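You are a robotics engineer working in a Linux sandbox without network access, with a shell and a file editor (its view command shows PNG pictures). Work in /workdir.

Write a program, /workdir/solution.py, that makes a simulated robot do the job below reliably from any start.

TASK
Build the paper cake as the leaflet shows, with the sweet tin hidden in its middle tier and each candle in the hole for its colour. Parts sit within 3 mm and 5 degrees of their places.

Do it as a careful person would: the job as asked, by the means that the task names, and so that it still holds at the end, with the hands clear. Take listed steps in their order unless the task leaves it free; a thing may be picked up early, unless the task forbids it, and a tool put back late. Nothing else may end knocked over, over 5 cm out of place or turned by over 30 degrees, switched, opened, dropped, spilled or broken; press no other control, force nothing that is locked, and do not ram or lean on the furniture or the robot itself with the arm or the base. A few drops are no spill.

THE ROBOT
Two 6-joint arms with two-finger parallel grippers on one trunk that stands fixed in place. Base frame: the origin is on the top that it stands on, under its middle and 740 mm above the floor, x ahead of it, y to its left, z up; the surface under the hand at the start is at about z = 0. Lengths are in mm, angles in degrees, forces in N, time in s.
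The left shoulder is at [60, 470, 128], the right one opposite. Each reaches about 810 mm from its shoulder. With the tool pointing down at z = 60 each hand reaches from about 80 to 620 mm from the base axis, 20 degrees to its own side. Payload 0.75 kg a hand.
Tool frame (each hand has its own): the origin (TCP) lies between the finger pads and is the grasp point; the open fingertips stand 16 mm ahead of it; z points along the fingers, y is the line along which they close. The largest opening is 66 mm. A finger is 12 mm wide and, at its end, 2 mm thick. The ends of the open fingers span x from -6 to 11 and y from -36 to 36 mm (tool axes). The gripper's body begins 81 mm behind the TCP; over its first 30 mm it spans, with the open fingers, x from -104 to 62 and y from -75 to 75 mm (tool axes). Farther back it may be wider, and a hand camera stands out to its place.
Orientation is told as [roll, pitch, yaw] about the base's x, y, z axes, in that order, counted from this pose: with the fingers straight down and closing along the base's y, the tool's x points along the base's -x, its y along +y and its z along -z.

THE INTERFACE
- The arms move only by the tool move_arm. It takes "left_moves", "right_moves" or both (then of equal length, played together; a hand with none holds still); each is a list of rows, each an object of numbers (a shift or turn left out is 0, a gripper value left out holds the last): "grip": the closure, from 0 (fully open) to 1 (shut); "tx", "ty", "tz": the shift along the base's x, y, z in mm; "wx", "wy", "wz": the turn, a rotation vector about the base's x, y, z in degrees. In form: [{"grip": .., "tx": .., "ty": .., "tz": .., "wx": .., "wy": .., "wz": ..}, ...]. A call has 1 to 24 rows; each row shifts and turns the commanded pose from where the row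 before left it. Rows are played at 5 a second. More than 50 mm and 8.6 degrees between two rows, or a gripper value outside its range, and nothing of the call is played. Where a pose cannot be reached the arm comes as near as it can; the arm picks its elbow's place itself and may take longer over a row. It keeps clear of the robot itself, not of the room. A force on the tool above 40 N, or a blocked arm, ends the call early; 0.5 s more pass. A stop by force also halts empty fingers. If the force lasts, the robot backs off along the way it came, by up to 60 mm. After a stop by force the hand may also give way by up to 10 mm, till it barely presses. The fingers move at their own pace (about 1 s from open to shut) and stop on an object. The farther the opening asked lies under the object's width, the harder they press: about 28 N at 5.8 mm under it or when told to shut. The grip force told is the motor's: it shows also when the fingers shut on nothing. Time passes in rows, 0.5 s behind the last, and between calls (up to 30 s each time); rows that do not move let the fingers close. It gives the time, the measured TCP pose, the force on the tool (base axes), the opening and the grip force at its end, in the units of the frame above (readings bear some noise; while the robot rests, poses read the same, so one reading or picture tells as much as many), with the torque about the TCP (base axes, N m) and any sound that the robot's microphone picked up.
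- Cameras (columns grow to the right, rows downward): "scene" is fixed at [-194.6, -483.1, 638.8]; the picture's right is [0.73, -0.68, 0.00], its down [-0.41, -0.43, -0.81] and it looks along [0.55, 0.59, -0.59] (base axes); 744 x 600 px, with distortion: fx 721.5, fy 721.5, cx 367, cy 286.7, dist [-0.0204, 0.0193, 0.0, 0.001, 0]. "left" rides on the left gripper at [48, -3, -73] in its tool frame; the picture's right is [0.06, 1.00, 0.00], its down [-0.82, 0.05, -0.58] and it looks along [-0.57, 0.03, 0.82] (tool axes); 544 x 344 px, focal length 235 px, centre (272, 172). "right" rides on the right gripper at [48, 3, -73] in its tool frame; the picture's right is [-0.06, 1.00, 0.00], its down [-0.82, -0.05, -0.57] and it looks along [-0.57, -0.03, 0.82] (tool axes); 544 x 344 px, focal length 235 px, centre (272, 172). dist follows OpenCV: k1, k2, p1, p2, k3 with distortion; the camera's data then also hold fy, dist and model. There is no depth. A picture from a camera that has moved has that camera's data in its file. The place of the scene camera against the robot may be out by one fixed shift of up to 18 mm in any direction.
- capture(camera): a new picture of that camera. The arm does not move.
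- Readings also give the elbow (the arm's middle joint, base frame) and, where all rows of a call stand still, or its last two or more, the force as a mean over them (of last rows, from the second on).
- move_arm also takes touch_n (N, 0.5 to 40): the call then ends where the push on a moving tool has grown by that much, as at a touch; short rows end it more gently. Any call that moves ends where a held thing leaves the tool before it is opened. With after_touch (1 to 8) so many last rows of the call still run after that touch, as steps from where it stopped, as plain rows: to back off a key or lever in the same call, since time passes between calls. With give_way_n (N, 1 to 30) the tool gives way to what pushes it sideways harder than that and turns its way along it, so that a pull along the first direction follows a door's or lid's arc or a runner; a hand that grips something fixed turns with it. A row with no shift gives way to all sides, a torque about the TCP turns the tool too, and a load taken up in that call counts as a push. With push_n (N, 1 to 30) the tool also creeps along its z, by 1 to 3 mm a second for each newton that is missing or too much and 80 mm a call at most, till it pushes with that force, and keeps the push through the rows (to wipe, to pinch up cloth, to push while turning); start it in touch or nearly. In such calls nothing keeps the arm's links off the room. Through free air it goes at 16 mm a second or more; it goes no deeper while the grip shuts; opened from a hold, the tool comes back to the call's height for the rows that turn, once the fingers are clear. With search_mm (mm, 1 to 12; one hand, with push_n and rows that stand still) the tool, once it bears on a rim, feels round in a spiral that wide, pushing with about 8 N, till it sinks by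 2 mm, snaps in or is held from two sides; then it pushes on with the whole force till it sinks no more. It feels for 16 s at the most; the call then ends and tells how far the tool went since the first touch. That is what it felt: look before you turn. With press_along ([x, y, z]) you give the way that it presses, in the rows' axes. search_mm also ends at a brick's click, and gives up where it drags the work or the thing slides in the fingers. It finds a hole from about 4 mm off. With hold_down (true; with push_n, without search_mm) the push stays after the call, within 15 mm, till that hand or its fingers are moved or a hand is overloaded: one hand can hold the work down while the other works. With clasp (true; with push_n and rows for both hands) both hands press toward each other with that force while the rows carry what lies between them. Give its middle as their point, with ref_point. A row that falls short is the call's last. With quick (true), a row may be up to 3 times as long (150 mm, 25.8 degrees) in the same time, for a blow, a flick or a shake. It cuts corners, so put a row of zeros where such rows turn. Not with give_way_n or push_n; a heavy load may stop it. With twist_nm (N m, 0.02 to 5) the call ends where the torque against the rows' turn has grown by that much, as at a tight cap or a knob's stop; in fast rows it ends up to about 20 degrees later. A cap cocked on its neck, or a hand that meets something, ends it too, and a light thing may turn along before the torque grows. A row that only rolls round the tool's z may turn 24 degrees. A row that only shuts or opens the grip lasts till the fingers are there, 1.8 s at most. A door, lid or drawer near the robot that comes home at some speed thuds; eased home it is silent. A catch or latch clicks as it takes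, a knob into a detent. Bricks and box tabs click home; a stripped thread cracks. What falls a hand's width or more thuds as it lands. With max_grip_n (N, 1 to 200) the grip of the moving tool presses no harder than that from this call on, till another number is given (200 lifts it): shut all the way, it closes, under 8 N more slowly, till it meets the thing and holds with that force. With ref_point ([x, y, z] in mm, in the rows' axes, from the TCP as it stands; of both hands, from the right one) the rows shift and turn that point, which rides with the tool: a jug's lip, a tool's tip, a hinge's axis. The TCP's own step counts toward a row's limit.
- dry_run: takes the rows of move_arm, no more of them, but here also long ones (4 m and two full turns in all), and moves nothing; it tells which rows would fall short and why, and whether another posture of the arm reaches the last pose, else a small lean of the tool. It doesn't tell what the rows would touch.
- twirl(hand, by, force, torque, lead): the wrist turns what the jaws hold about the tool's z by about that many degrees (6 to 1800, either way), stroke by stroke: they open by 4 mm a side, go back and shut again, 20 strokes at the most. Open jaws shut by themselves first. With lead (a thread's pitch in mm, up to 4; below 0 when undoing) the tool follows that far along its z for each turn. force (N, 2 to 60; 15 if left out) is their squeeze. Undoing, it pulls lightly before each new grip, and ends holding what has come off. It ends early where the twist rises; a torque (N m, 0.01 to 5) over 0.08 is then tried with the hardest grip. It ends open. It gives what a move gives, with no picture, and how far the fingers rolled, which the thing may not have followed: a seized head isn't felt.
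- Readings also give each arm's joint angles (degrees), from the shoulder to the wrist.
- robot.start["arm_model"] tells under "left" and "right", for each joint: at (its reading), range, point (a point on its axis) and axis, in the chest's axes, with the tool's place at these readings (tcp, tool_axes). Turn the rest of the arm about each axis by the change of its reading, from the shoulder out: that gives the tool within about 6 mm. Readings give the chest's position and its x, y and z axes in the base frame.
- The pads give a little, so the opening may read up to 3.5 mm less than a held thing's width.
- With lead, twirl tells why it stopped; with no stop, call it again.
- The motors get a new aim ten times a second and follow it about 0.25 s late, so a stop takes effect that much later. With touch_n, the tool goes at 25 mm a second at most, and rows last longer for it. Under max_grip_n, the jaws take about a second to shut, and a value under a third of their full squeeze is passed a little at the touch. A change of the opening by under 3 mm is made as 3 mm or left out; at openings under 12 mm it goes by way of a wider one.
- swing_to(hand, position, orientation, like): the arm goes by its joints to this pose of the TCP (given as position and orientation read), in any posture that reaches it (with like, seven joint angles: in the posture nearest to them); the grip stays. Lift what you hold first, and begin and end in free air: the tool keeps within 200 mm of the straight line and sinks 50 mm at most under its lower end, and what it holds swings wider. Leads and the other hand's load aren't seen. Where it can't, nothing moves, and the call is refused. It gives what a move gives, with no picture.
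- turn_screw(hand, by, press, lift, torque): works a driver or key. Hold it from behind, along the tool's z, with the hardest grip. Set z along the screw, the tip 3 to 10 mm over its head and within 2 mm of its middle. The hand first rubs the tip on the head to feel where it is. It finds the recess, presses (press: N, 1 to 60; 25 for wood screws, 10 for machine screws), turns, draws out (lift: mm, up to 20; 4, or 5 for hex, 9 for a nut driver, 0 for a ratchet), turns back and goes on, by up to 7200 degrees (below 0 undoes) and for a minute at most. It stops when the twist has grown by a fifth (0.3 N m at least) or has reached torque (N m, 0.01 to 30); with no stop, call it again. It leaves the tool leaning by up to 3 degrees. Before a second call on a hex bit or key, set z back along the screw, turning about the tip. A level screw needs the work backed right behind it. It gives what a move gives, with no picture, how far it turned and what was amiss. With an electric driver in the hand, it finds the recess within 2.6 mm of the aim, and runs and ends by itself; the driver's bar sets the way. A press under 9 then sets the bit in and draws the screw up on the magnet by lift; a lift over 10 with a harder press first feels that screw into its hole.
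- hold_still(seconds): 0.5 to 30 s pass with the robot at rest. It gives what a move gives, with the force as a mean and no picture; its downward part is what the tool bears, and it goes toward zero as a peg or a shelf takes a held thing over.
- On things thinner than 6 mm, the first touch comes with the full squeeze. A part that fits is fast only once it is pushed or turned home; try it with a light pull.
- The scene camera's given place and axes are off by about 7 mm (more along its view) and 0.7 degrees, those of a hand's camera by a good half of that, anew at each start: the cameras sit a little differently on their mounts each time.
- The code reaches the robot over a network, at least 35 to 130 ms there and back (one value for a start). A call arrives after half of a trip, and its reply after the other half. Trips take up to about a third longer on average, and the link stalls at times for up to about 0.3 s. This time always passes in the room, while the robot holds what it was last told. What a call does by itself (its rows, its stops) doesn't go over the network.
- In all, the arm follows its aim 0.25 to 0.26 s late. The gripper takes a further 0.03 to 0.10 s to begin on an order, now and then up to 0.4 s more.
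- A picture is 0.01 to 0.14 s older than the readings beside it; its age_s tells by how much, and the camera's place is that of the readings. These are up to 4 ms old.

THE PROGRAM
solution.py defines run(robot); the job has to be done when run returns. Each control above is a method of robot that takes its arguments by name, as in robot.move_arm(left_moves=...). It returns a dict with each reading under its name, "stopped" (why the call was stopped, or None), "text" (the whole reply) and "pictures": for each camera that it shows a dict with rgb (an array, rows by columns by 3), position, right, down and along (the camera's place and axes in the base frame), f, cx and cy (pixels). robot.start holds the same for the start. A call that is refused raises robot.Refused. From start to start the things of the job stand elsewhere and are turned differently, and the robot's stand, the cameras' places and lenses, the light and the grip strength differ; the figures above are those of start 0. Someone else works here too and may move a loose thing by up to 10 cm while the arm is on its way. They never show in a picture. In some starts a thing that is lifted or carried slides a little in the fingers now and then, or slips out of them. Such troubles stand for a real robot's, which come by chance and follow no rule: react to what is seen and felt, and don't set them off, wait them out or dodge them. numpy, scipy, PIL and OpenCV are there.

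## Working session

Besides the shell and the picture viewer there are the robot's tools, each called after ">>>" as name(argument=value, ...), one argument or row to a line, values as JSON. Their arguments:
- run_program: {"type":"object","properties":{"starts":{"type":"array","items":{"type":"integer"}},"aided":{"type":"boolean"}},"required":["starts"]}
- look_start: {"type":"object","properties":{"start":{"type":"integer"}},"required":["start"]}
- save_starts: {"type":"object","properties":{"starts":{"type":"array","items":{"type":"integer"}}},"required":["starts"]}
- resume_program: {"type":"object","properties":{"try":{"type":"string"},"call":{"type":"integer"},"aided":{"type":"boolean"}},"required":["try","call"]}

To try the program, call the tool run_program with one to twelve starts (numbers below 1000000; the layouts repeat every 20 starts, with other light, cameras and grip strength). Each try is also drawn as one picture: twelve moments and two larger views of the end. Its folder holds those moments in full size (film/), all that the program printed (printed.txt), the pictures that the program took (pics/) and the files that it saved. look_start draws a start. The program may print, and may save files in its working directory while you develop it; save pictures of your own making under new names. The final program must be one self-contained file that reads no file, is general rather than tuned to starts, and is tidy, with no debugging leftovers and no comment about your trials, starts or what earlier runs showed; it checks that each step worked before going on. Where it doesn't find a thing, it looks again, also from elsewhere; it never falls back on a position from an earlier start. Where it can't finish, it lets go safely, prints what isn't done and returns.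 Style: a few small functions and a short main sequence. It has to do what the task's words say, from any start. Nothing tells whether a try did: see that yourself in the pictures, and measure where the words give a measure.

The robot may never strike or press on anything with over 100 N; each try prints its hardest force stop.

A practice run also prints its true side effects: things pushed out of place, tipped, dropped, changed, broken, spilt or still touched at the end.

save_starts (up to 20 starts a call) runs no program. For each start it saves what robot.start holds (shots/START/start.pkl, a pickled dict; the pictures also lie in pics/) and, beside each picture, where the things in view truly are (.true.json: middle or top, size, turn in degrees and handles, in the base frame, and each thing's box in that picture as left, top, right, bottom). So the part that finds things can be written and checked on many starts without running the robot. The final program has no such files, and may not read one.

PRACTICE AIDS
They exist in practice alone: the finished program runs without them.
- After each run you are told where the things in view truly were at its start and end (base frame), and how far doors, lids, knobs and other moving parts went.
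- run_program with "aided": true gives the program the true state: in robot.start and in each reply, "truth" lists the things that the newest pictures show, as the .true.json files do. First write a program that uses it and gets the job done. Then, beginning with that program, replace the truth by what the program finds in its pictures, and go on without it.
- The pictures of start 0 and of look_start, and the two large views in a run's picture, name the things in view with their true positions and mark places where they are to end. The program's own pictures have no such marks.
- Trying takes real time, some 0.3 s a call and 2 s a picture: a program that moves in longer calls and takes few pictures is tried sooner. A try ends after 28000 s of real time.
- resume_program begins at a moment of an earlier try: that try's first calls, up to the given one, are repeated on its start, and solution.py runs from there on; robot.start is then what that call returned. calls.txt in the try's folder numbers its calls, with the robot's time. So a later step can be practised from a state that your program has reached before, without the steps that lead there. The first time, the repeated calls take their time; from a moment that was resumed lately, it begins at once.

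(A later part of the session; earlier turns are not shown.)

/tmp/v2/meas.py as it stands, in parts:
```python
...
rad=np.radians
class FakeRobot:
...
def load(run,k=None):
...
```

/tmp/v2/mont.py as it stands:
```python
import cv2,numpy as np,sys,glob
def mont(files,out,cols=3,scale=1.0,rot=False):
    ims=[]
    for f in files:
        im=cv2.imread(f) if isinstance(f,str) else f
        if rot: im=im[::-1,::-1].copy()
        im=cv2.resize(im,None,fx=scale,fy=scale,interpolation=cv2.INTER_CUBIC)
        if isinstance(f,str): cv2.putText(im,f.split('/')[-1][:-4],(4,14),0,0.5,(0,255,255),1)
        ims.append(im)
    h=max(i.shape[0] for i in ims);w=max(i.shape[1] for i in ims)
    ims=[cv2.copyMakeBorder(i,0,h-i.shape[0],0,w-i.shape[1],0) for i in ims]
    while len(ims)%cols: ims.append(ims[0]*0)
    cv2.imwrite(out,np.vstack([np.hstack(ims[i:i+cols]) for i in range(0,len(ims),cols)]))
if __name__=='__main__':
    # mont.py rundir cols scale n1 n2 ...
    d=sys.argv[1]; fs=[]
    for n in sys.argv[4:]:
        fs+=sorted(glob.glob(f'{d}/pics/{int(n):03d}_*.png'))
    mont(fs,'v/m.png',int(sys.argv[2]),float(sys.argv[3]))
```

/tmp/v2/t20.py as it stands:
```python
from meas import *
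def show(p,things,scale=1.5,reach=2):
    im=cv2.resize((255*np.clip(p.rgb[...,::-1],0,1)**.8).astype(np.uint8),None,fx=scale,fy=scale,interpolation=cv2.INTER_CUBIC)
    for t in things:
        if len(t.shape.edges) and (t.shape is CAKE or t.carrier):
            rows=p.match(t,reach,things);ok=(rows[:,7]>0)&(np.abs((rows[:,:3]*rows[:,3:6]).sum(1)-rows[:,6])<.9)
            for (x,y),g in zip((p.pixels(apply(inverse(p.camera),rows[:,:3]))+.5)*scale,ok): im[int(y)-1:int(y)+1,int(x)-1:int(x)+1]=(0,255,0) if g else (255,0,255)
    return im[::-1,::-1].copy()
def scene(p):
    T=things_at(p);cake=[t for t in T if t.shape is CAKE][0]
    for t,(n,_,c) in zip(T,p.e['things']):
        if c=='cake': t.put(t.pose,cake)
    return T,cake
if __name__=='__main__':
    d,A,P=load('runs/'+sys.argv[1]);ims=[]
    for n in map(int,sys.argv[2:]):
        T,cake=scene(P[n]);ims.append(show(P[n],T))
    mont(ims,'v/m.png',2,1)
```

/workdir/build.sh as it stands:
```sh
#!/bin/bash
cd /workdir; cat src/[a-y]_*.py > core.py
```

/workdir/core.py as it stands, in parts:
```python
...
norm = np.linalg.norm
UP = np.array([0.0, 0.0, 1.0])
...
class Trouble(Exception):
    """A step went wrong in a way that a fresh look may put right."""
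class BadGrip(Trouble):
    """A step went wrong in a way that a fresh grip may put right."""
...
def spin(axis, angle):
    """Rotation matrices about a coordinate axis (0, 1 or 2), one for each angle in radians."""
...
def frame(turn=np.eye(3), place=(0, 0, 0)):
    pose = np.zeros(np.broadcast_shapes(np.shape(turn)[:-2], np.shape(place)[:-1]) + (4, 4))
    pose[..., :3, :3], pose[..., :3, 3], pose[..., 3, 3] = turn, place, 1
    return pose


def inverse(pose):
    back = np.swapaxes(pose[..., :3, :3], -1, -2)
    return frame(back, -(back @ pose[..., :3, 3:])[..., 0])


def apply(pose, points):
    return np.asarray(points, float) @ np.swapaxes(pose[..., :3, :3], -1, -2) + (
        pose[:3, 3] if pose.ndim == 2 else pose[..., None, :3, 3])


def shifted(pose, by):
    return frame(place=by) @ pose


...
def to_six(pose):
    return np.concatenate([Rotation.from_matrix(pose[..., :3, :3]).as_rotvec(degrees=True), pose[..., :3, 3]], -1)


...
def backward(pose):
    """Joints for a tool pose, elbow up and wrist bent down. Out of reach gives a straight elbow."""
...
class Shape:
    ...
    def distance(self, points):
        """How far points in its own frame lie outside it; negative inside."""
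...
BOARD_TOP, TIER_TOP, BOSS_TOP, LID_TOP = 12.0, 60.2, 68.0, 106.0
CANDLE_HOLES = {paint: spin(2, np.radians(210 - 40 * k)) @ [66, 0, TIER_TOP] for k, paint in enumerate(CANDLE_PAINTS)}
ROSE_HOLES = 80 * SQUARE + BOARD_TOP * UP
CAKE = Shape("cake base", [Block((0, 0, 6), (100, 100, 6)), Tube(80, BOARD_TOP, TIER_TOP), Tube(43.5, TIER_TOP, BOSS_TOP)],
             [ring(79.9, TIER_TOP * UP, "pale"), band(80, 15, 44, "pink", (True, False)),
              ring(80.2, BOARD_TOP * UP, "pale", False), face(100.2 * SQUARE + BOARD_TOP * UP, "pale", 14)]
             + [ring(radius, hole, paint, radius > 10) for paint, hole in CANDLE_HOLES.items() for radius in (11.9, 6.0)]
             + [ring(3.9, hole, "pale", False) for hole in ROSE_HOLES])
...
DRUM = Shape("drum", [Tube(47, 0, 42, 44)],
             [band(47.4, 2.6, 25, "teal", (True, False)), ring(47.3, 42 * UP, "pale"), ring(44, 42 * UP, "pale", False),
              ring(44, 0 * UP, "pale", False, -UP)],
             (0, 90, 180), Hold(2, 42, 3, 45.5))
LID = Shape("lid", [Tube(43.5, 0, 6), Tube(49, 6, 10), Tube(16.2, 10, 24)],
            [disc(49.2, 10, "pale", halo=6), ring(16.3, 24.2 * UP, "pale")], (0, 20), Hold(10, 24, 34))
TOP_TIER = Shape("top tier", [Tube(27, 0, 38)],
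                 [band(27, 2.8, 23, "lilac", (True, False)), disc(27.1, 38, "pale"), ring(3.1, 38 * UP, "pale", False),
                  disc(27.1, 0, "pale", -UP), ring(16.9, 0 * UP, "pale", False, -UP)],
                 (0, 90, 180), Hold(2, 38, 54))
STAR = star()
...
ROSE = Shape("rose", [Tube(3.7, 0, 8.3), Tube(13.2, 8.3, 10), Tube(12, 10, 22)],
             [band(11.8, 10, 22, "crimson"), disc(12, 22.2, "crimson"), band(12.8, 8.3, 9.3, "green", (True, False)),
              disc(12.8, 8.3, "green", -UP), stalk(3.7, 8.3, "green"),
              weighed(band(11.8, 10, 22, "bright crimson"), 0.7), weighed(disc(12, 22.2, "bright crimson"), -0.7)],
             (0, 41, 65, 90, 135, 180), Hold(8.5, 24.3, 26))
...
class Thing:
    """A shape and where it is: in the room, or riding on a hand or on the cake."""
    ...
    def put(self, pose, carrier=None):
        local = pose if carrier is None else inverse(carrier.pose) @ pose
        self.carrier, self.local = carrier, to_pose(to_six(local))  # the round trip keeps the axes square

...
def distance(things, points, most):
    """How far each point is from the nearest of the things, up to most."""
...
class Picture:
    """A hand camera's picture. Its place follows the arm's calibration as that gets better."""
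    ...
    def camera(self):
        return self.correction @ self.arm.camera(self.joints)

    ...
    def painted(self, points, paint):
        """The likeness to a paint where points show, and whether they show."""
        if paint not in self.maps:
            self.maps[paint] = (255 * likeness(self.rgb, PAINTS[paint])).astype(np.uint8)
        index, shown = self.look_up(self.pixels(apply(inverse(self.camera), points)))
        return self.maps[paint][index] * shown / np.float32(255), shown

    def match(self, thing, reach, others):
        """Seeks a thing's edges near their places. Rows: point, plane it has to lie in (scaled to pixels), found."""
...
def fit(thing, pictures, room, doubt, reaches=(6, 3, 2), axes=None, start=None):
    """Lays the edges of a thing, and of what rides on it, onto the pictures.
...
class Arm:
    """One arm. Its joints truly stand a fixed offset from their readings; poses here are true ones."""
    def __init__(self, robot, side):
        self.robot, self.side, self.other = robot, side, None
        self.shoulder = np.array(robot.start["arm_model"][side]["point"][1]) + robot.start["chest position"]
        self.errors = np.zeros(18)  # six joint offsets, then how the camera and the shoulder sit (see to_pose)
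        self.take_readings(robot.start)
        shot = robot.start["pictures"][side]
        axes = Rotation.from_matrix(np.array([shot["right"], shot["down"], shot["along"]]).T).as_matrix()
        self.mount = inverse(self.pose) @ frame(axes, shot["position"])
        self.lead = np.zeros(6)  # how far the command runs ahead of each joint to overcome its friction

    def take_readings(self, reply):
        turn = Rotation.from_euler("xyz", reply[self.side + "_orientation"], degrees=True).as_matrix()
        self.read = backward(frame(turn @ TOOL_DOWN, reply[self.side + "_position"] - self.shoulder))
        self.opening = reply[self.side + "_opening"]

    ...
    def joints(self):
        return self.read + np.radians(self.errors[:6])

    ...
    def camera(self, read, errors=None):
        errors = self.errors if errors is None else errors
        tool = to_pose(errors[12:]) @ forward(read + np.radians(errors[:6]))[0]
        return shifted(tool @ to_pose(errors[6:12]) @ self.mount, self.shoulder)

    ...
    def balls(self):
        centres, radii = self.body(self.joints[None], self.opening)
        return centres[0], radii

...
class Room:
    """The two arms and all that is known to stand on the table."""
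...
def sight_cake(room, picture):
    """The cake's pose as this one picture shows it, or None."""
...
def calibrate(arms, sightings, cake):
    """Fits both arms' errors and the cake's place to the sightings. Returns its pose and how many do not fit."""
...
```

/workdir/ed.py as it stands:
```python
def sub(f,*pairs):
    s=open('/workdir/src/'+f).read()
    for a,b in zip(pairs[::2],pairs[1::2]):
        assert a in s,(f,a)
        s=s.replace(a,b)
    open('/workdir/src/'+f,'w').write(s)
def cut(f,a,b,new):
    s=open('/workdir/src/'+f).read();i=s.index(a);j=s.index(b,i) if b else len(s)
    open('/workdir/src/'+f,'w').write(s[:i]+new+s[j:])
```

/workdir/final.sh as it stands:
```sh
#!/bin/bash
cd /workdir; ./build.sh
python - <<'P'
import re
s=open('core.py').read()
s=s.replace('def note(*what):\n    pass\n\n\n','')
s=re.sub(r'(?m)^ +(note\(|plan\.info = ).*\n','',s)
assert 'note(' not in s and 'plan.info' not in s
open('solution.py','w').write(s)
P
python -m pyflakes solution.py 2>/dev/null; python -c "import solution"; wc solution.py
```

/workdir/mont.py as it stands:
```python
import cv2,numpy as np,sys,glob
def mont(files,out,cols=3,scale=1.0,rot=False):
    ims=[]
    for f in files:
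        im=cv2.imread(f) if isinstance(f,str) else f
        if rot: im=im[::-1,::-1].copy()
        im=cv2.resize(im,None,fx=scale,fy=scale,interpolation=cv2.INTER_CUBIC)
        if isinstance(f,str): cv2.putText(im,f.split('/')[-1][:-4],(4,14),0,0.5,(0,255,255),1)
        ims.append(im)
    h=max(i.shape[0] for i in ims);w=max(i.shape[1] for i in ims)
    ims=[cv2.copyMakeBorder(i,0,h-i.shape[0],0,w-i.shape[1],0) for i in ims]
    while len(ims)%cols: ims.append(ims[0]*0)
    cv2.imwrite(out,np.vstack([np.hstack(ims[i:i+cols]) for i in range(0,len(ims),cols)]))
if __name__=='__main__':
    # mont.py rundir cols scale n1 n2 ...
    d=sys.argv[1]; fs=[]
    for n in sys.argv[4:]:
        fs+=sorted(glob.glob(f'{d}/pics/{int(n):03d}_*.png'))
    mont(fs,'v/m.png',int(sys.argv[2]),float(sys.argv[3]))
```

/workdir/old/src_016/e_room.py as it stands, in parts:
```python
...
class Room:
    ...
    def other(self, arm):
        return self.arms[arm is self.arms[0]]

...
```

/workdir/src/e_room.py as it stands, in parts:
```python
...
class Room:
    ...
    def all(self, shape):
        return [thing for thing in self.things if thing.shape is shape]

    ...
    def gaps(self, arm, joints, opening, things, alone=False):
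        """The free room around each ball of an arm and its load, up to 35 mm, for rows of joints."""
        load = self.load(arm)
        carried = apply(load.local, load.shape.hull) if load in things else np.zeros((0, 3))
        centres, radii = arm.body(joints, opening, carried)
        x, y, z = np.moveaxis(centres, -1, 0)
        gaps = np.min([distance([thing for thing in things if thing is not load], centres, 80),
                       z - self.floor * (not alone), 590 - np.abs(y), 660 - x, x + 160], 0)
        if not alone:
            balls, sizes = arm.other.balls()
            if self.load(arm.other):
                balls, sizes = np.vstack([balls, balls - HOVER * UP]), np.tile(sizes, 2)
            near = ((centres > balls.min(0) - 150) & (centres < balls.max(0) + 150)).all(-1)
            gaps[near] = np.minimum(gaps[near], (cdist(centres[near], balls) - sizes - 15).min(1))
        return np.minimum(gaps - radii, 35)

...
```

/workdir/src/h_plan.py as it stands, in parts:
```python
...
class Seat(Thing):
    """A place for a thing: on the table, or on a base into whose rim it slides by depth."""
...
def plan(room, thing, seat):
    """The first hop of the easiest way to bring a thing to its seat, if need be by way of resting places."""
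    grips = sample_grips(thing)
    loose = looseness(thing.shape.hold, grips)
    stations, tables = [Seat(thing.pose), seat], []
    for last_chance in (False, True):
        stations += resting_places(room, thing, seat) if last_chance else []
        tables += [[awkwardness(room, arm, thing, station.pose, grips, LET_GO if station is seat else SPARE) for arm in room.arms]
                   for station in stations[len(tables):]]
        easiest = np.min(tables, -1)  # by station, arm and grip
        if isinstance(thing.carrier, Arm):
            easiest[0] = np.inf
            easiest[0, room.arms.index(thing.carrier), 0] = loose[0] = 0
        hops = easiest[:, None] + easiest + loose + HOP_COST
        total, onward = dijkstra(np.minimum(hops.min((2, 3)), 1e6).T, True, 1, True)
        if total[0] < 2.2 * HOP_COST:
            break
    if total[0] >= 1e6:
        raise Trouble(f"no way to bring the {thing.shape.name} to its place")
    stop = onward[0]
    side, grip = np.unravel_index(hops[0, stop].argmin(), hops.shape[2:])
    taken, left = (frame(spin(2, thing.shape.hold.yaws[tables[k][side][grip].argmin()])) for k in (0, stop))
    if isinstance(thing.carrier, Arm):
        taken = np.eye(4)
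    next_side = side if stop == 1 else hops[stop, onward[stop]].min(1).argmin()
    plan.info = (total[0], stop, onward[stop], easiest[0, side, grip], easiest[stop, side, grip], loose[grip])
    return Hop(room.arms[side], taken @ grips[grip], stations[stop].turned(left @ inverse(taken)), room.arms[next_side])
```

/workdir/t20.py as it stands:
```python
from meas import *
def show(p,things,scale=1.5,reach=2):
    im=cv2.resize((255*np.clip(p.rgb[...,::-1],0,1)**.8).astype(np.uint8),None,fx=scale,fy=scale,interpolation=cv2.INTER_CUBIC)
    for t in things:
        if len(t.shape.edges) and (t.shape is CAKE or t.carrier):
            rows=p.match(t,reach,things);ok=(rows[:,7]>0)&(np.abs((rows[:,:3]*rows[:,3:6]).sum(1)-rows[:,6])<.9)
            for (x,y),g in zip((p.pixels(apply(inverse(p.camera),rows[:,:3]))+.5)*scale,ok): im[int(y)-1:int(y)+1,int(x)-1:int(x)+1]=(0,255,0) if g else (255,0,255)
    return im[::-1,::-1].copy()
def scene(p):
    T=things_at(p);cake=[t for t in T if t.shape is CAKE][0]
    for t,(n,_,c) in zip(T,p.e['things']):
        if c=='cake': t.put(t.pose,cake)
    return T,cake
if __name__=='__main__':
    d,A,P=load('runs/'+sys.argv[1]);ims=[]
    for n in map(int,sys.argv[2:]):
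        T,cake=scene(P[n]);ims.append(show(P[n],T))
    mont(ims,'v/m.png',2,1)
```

View /workdir/v/m.png

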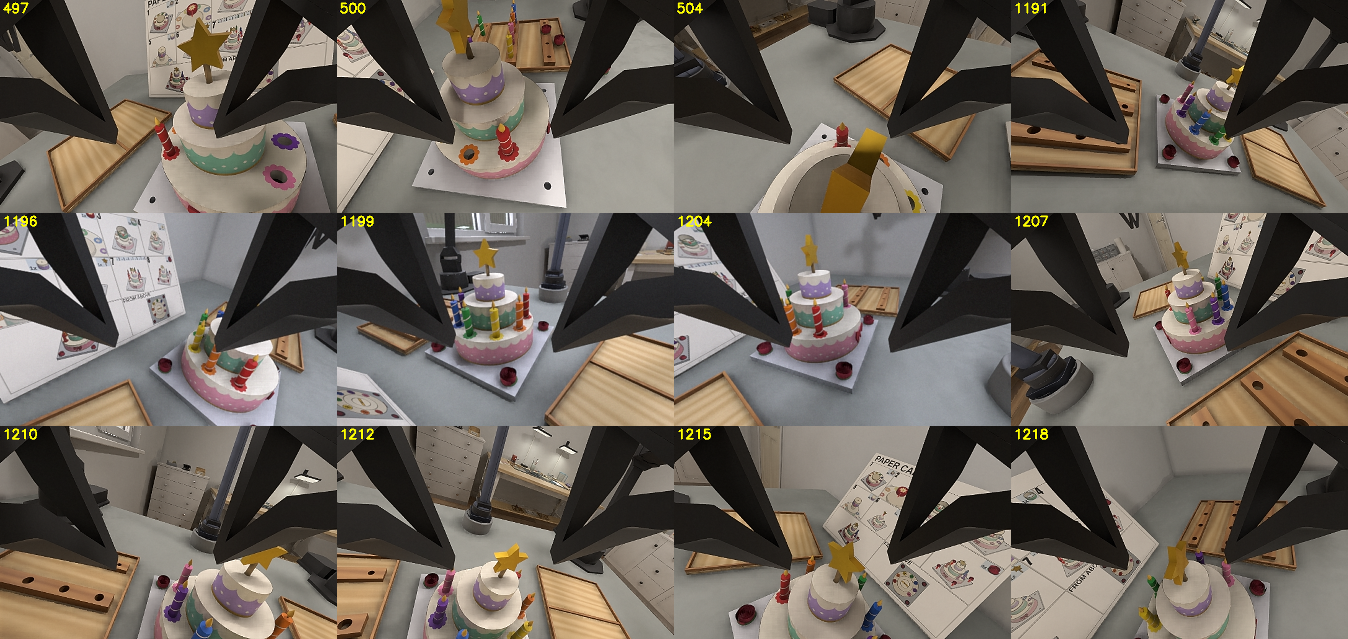

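```bash
cd /workdir && export OMP_NUM_THREADS=1 OPENBLAS_NUM_THREADS=1; cat > t42.py <<'E'
"""t42.py run_start x y yaw from : star yaw against the cake along an unlogged run"""
from meas import *
import json,glob,os
run=sys.argv[1];cake0=frame(spin(2,rad(float(sys.argv[4]))),[float(sys.argv[2]),float(sys.argv[3]),0])
r=FakeRobot(int(run.split('start')[-1])%20);A={s:Arm(r,s) for s in('left','right')};A['left'].other,A['right'].other=A['right'],A['left']
fs=sorted(glob.glob(f'runs/{run}/pics/*.png'),key=lambda f:int(os.path.basename(f).split('_')[0]))
def pic(f):
    j=json.load(open(f[:-3]+'json'));a=A[f[:-4].split('_')[-1]];j=j.get('camera',j) if isinstance(j.get('camera'),dict) else j
    cam=frame(Rotation.from_matrix(np.array([j['right'],j['down'],j['along']]).T).as_matrix(),j['position'])
    a.read=backward(shifted(cam@inverse(a.mount),-a.shoulder));a.opening=66
    return Picture(a,dict(j,rgb=cv2.imread(f)[...,::-1]))
room=Room.__new__(Room);room.cake=Thing(CAKE,cake0);room.things=[room.cake];S=[]
for f in fs[1:22]:
    if 'scene' in f: continue
    s=sight_cake(room,pic(f))
    if s: S.append(s)
for f in fs[22:26]:
    s=sight_cake(room,pic(f))
    if s: S.append(s)
pose,bad=calibrate([A['left'],A['right']],S,cake0);print(len(S),bad,to_six(pose));room.cake.put(pose)
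for sh,z in((DRUM,TIER_TOP),(LID,96.2),(TOP_TIER,106.2)): t=Thing(sh);t.put(shifted(pose,z*UP),room.cake);room.things.append(t)
out=[]
for f in fs:
    n=int(os.path.basename(f).split('_')[0])
    if n<int(sys.argv[5]): continue
    p=pic(f);c=fit(room.cake,[p],room.things,[.3,.3,1,3,3,1],(6,3,2))
    if c.count<40 or not p.painted(apply(c.pose,176*UP),'gold')[1]: continue
    F=[fit(Thing(STAR,shifted(c.pose@frame(spin(2,rad(y))),126.2*UP)),[p],[],[1,1,8,1,1,1],(4,3,2)) for y in(-30,-15,0,15,30)]
    b=max(F,key=lambda f:f.count)
    if b.count>35: out.append(f"{n}:{to_six(inverse(c.pose)@b.pose)[2]:.0f}({b.count})")
print(' '.join(out))
E
cat runs/032_start45/pics/497_right.json | head -c 300; echo; python t42.py 032_start45 324 -21 -87 420
```

```text
{"position": [190.3, -64.9, 208.5], "right": [-0.4626, 0.8164, 0.3459], "down": [0.6109, 0.0106, 0.7917], "along": [0.6426, 0.5775, -0.5036], "f": 235.1, "cx": 272.0, "cy": 172.0, "age_s": 0.046}
23 0 [  0.     0.   -86.82 318.47 -20.38   0.  ]
441:0(41) 500:-1(47) 507:-7(42) 533:-1(52) 571:-4(44) 617:-0(38) 664:4(41) 723:4(48) 758:12(36) 777:3(38) 810:10(42) 813:5(39) 838:7(39) 866:6(38) 1199:11(40) 1207:8(55) 1212:5(62) 1215:8(53) 1218:6(57) 1254:-1(37) 1257:-0(45)
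```

```bash
cd /workdir; cat > t43.py <<'E'
import pickle,glob,sys,numpy as np
for r in sorted(sum([glob.glob(f'runs/{k}_start*') for k in sys.argv[1:]],[])):
    try: d=pickle.load(open(r+'/log.pkl','rb'))
    except Exception: continue
    last={};out=[];held='';cy=None
    for e in d['log']:
        T={t['name']:t for t in e['truth'] or []}
        h=[n for n,_,c in e['things'] if c=='arm']
        if h: held=h[0][:3]
        if 'paper cake base' not in T: continue
        cy=T['paper cake base']['yaw']
        on={n for n,_,c in e['things'] if c=='cake'}
        for n,s in(('star topper','star'),('top tier','top tier'),('tier lid','lid'),('middle tier drum','drum')):
            if n in T and s in on:
                y=T[n]['yaw']-cy
                if s in last and abs((y-last[s]+180)%360-180)>1.6: out.append(f"{e['call']}{held}:{s[:3]}{(y-last[s]+180)%360-180:+.0f}");last[s]=y
                last.setdefault(s,y)
    print(r[5:],' '.join(out))
E
python t43.py 026 027 028 | cut -c1-220
```

```text
026_start11 
026_start12 
026_start13 384sta:top-2 472sta:top+2
026_start14 
026_start15 
026_start4 680ora:lid+2
027_start16 
027_start17 924top:lid-2
027_start18 1629ros:top-2
027_start19 
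028_start20 
028_start21 
028_start22 
028_start24 
028_start25 952pur:sta+5 952pur:top+5 952pur:lid+5 992pur:sta+13 992pur:top+4 992pur:lid+3 992pur:dru+3 1030pur:top+2 1150pur:top+3 1150pur:lid+3 1150pur:dru+3 1185pur:sta+3 1185pur:lid+2 1224pur:sta+2 1224pur:top+3 1224
028_start26 
```

```bash
cd /workdir && python - <<'E'
import cv2,glob
from mont import mont
ims=[]
for n in (641,644,645,698,700,701):
    f=glob.glob(f'runs/032_start45/pics/{n}_*.png')[0];im=cv2.imread(f)[::-1,::-1].copy();cv2.putText(im,str(n),(4,20),0,.7,(0,255,255),2);ims.append(im)
mont(ims,'v/m.png',3,0.8)
E
```

```text
(no output)
```

View /workdir/v/m.png

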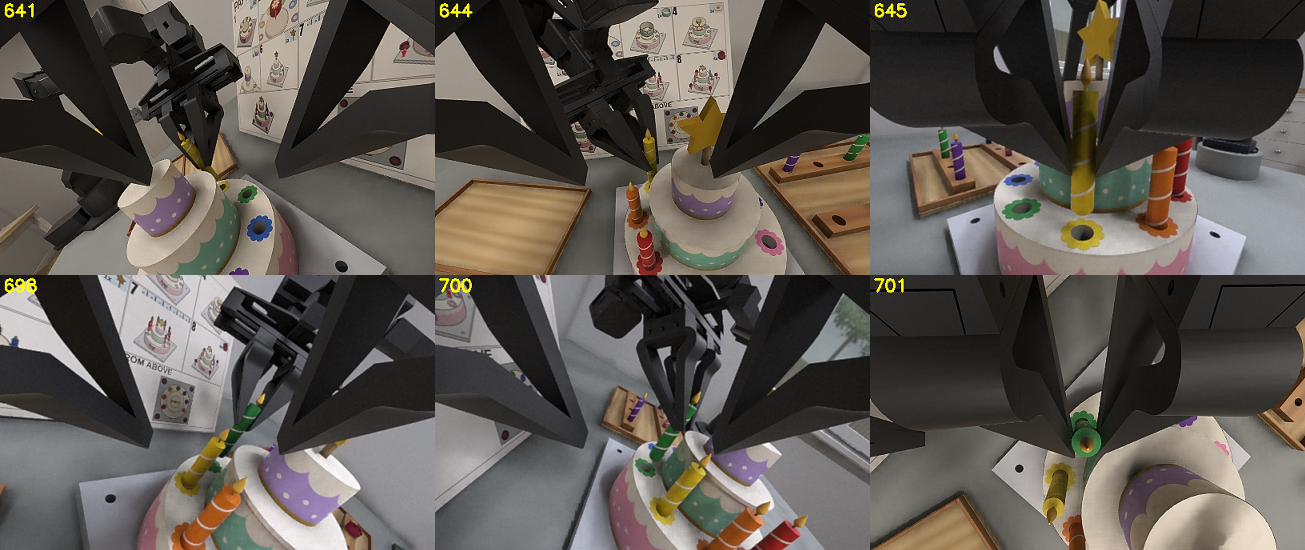

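```bash
cd /workdir && export OMP_NUM_THREADS=1 OPENBLAS_NUM_THREADS=1; cat > t44.py <<'E'
from meas import *
import glob
from t20 import scene
res=[]
for r in sorted(sum([glob.glob(f'runs/{k}_start*') for k in sys.argv[1:]],[])):
    d=pickle.load(open(r+'/log.pkl','rb'));fr=FakeRobot(int(r.split('start')[-1])%20);A={s:Arm(fr,s) for s in('left','right')}
    for s in A: A[s].errors=d['errors'][s]
    L=d['log'];k=0;worst={}
    for c,(n,kw,o) in enumerate(d['raw']):
        while k+1<len(L) and L[k+1]['call']<=c: k+=1
        th=L[k]['things'];st=[p for nm,p,cr in th if nm=='star' and cr=='cake']
        if n!='move_arm' or not st: continue
        held=[nm for nm,p,cr in th if cr=='arm'];a=A[[s for s in A if s+'_moves' in kw][0]];a.take_readings(o)
        cs,rs=a.balls();g=distance([Thing(STAR,st[0])],cs,80)-rs;key=(held[0][:3] if held else '-')+a.side[0]
        if g.min()<worst.get(key,(99,))[0]: worst[key]=(g.min(),g.argmin(),c)
    print(r[5:],' '.join(f"{k}:{v[0]:.0f}(b{v[1]})" for k,v in worst.items() if v[0]<12))
E
python t44.py 026 027 028
```

```text
026_start11 oral:12(b46)
026_start12 
026_start13 
026_start14 
026_start15 
026_start4 -r:11(b28) purr:8(b51)
027_start16 
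027_start17 
027_start18 purr:11(b51)
027_start19 purr:6(b51)
028_start20 oral:9(b46)
028_start21 
028_start22 
028_start24 
028_start25 -r:7(b29) -l:8(b53) redr:5(b29)
028_start26 
```

```bash
cd /workdir && export OMP_NUM_THREADS=1 OPENBLAS_NUM_THREADS=1; python - <<'E'
from ed import *
sub('e_room.py','''        if not alone:
            balls, sizes = arm.other.balls()
''','''        if alone:  # the lightest touch turns the star
            gaps = np.minimum(gaps, distance([thing for thing in things if thing.shape is STAR], centres, 85) - 5)
        else:
            balls, sizes = arm.other.balls()
''','''        """The free room around each ball of an arm and its load, up to 35 mm, for rows of joints."""
''','''        """The free room around each ball of an arm and its load, up to 35 mm, for rows of joints.

        alone is for work close to the table, with the other arm out of the way.
        """
''')
sub('h_plan.py','''        raise Trouble(f"no way to bring''','''        raise BadGrip(f"no way to bring''')
E
./build.sh; cat > t45.py <<'E'
from t37 import *
import re
for run in sys.argv[1:]:
    d,A,P=load('runs/'+run);out=[]
    for l in open(f'runs/{run}/notes.txt'):
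        m=re.match(r'\[(\d+) #(\d+)\] plan (\w+ candle|rose) ',l)
        if not m: continue
        p=P[int(m[2])]
        if any(c=='arm' for _,_,c in p.e['things']): continue
        T,cake=scene(p)
        for a in A.values(): a.read,a.opening=p.e['all'][a.side]
        room=Room.__new__(Room);room.things=T;room.cake=cake;room.arms=tuple(A.values());room.floor=30
        C=[t for t in T if t.shape.name==m[3] and not t.carrier]
        if not C: continue
        th=min(C,key=lambda t:norm(t.middle-p.camera[:3,3]))
        if th.shape is ROSE: place=min((h for h in ROSE_HOLES if all(norm(apply(cake.pose,h)-t.middle)>15 for t in T if t is not th)),key=lambda h:-apply(cake.pose,h)[1])-8.3*UP;depth=8.3
        else: place=CANDLE_HOLES[m[3].split()[0]]-15*UP;depth=15
        old=float(re.findall(r'\[ *([\d.]+)',l)[-1])
        try: plan(room,th,Seat(frame(cake.pose[:3,:3],apply(cake.pose,place)),cake,depth));out.append(f"{m[3][:3]}{old:.1f}>{plan.info[0]:.1f}")
        except Trouble: out.append(m[3][:3]+'-')
    print(run,' '.join(out))
E
python t45.py 026_start4 026_start11 028_start20 028_start26
```

```text
026_start4 red5.0>5.0 red2.5>2.6 ora2.7>2.7 yel2.4>2.4 gre2.4>2.4 blu2.4>2.4 pur3.4>4.2 pin5.3>5.6 pin2.7>2.5 ros18.6>7.9 ros11.8>7.4 ros8.0>6.4 ros4.6>3.8 ros7.6>6.9 ros4.3>4.9 ros3.7>3.9 ros3.6>3.6
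026_start11 red4.9>4.8 red2.5>2.5 ora4.8>4.9 ora2.5>2.5 yel2.5>2.5 yel2.6>2.6 gre3.9>3.8 blu2.6>2.5 pur2.4>2.5 pin2.5>2.5 ros6.6>6.6 ros3.5>3.5 ros3.7>3.6 ros7.6>3.9 ros3.7>3.8 ros3.6>3.6 ros3.6>3.6
028_start20 red4.9>4.8 red4.8>4.8 red2.5>2.5 ora4.8>4.8 ora2.5>2.5 yel2.5>2.5 yel2.7>2.6 gre3.9>3.9 gre11.7>4.1 gre10.5>3.9 gre8.7>7.7 gre5.6>5.2 gre6.0>6.5 blu2.6>2.7 pur2.5>2.5 pin2.5>2.5 ros8.4>8.5 ros9.4>6.8 ros3.8>3.7 ros3.5>3.5 ros6.6>3.5 ros3.6>3.5 ros3.5>3.5 ros3.5>3.5
028_start26 
```

```bash
cd /workdir && ./final.sh && cp solution.py old/solution_v3.py && awk 'length>130{print FILENAME": "FNR}' solution.py; grep -n -i -E "start[s ]?[0-9]|trial|debug|open\(|note" solution.py | head
```

```text
 1475  9544 75353 solution.py
solution.py: 354
solution.py: 1186
```

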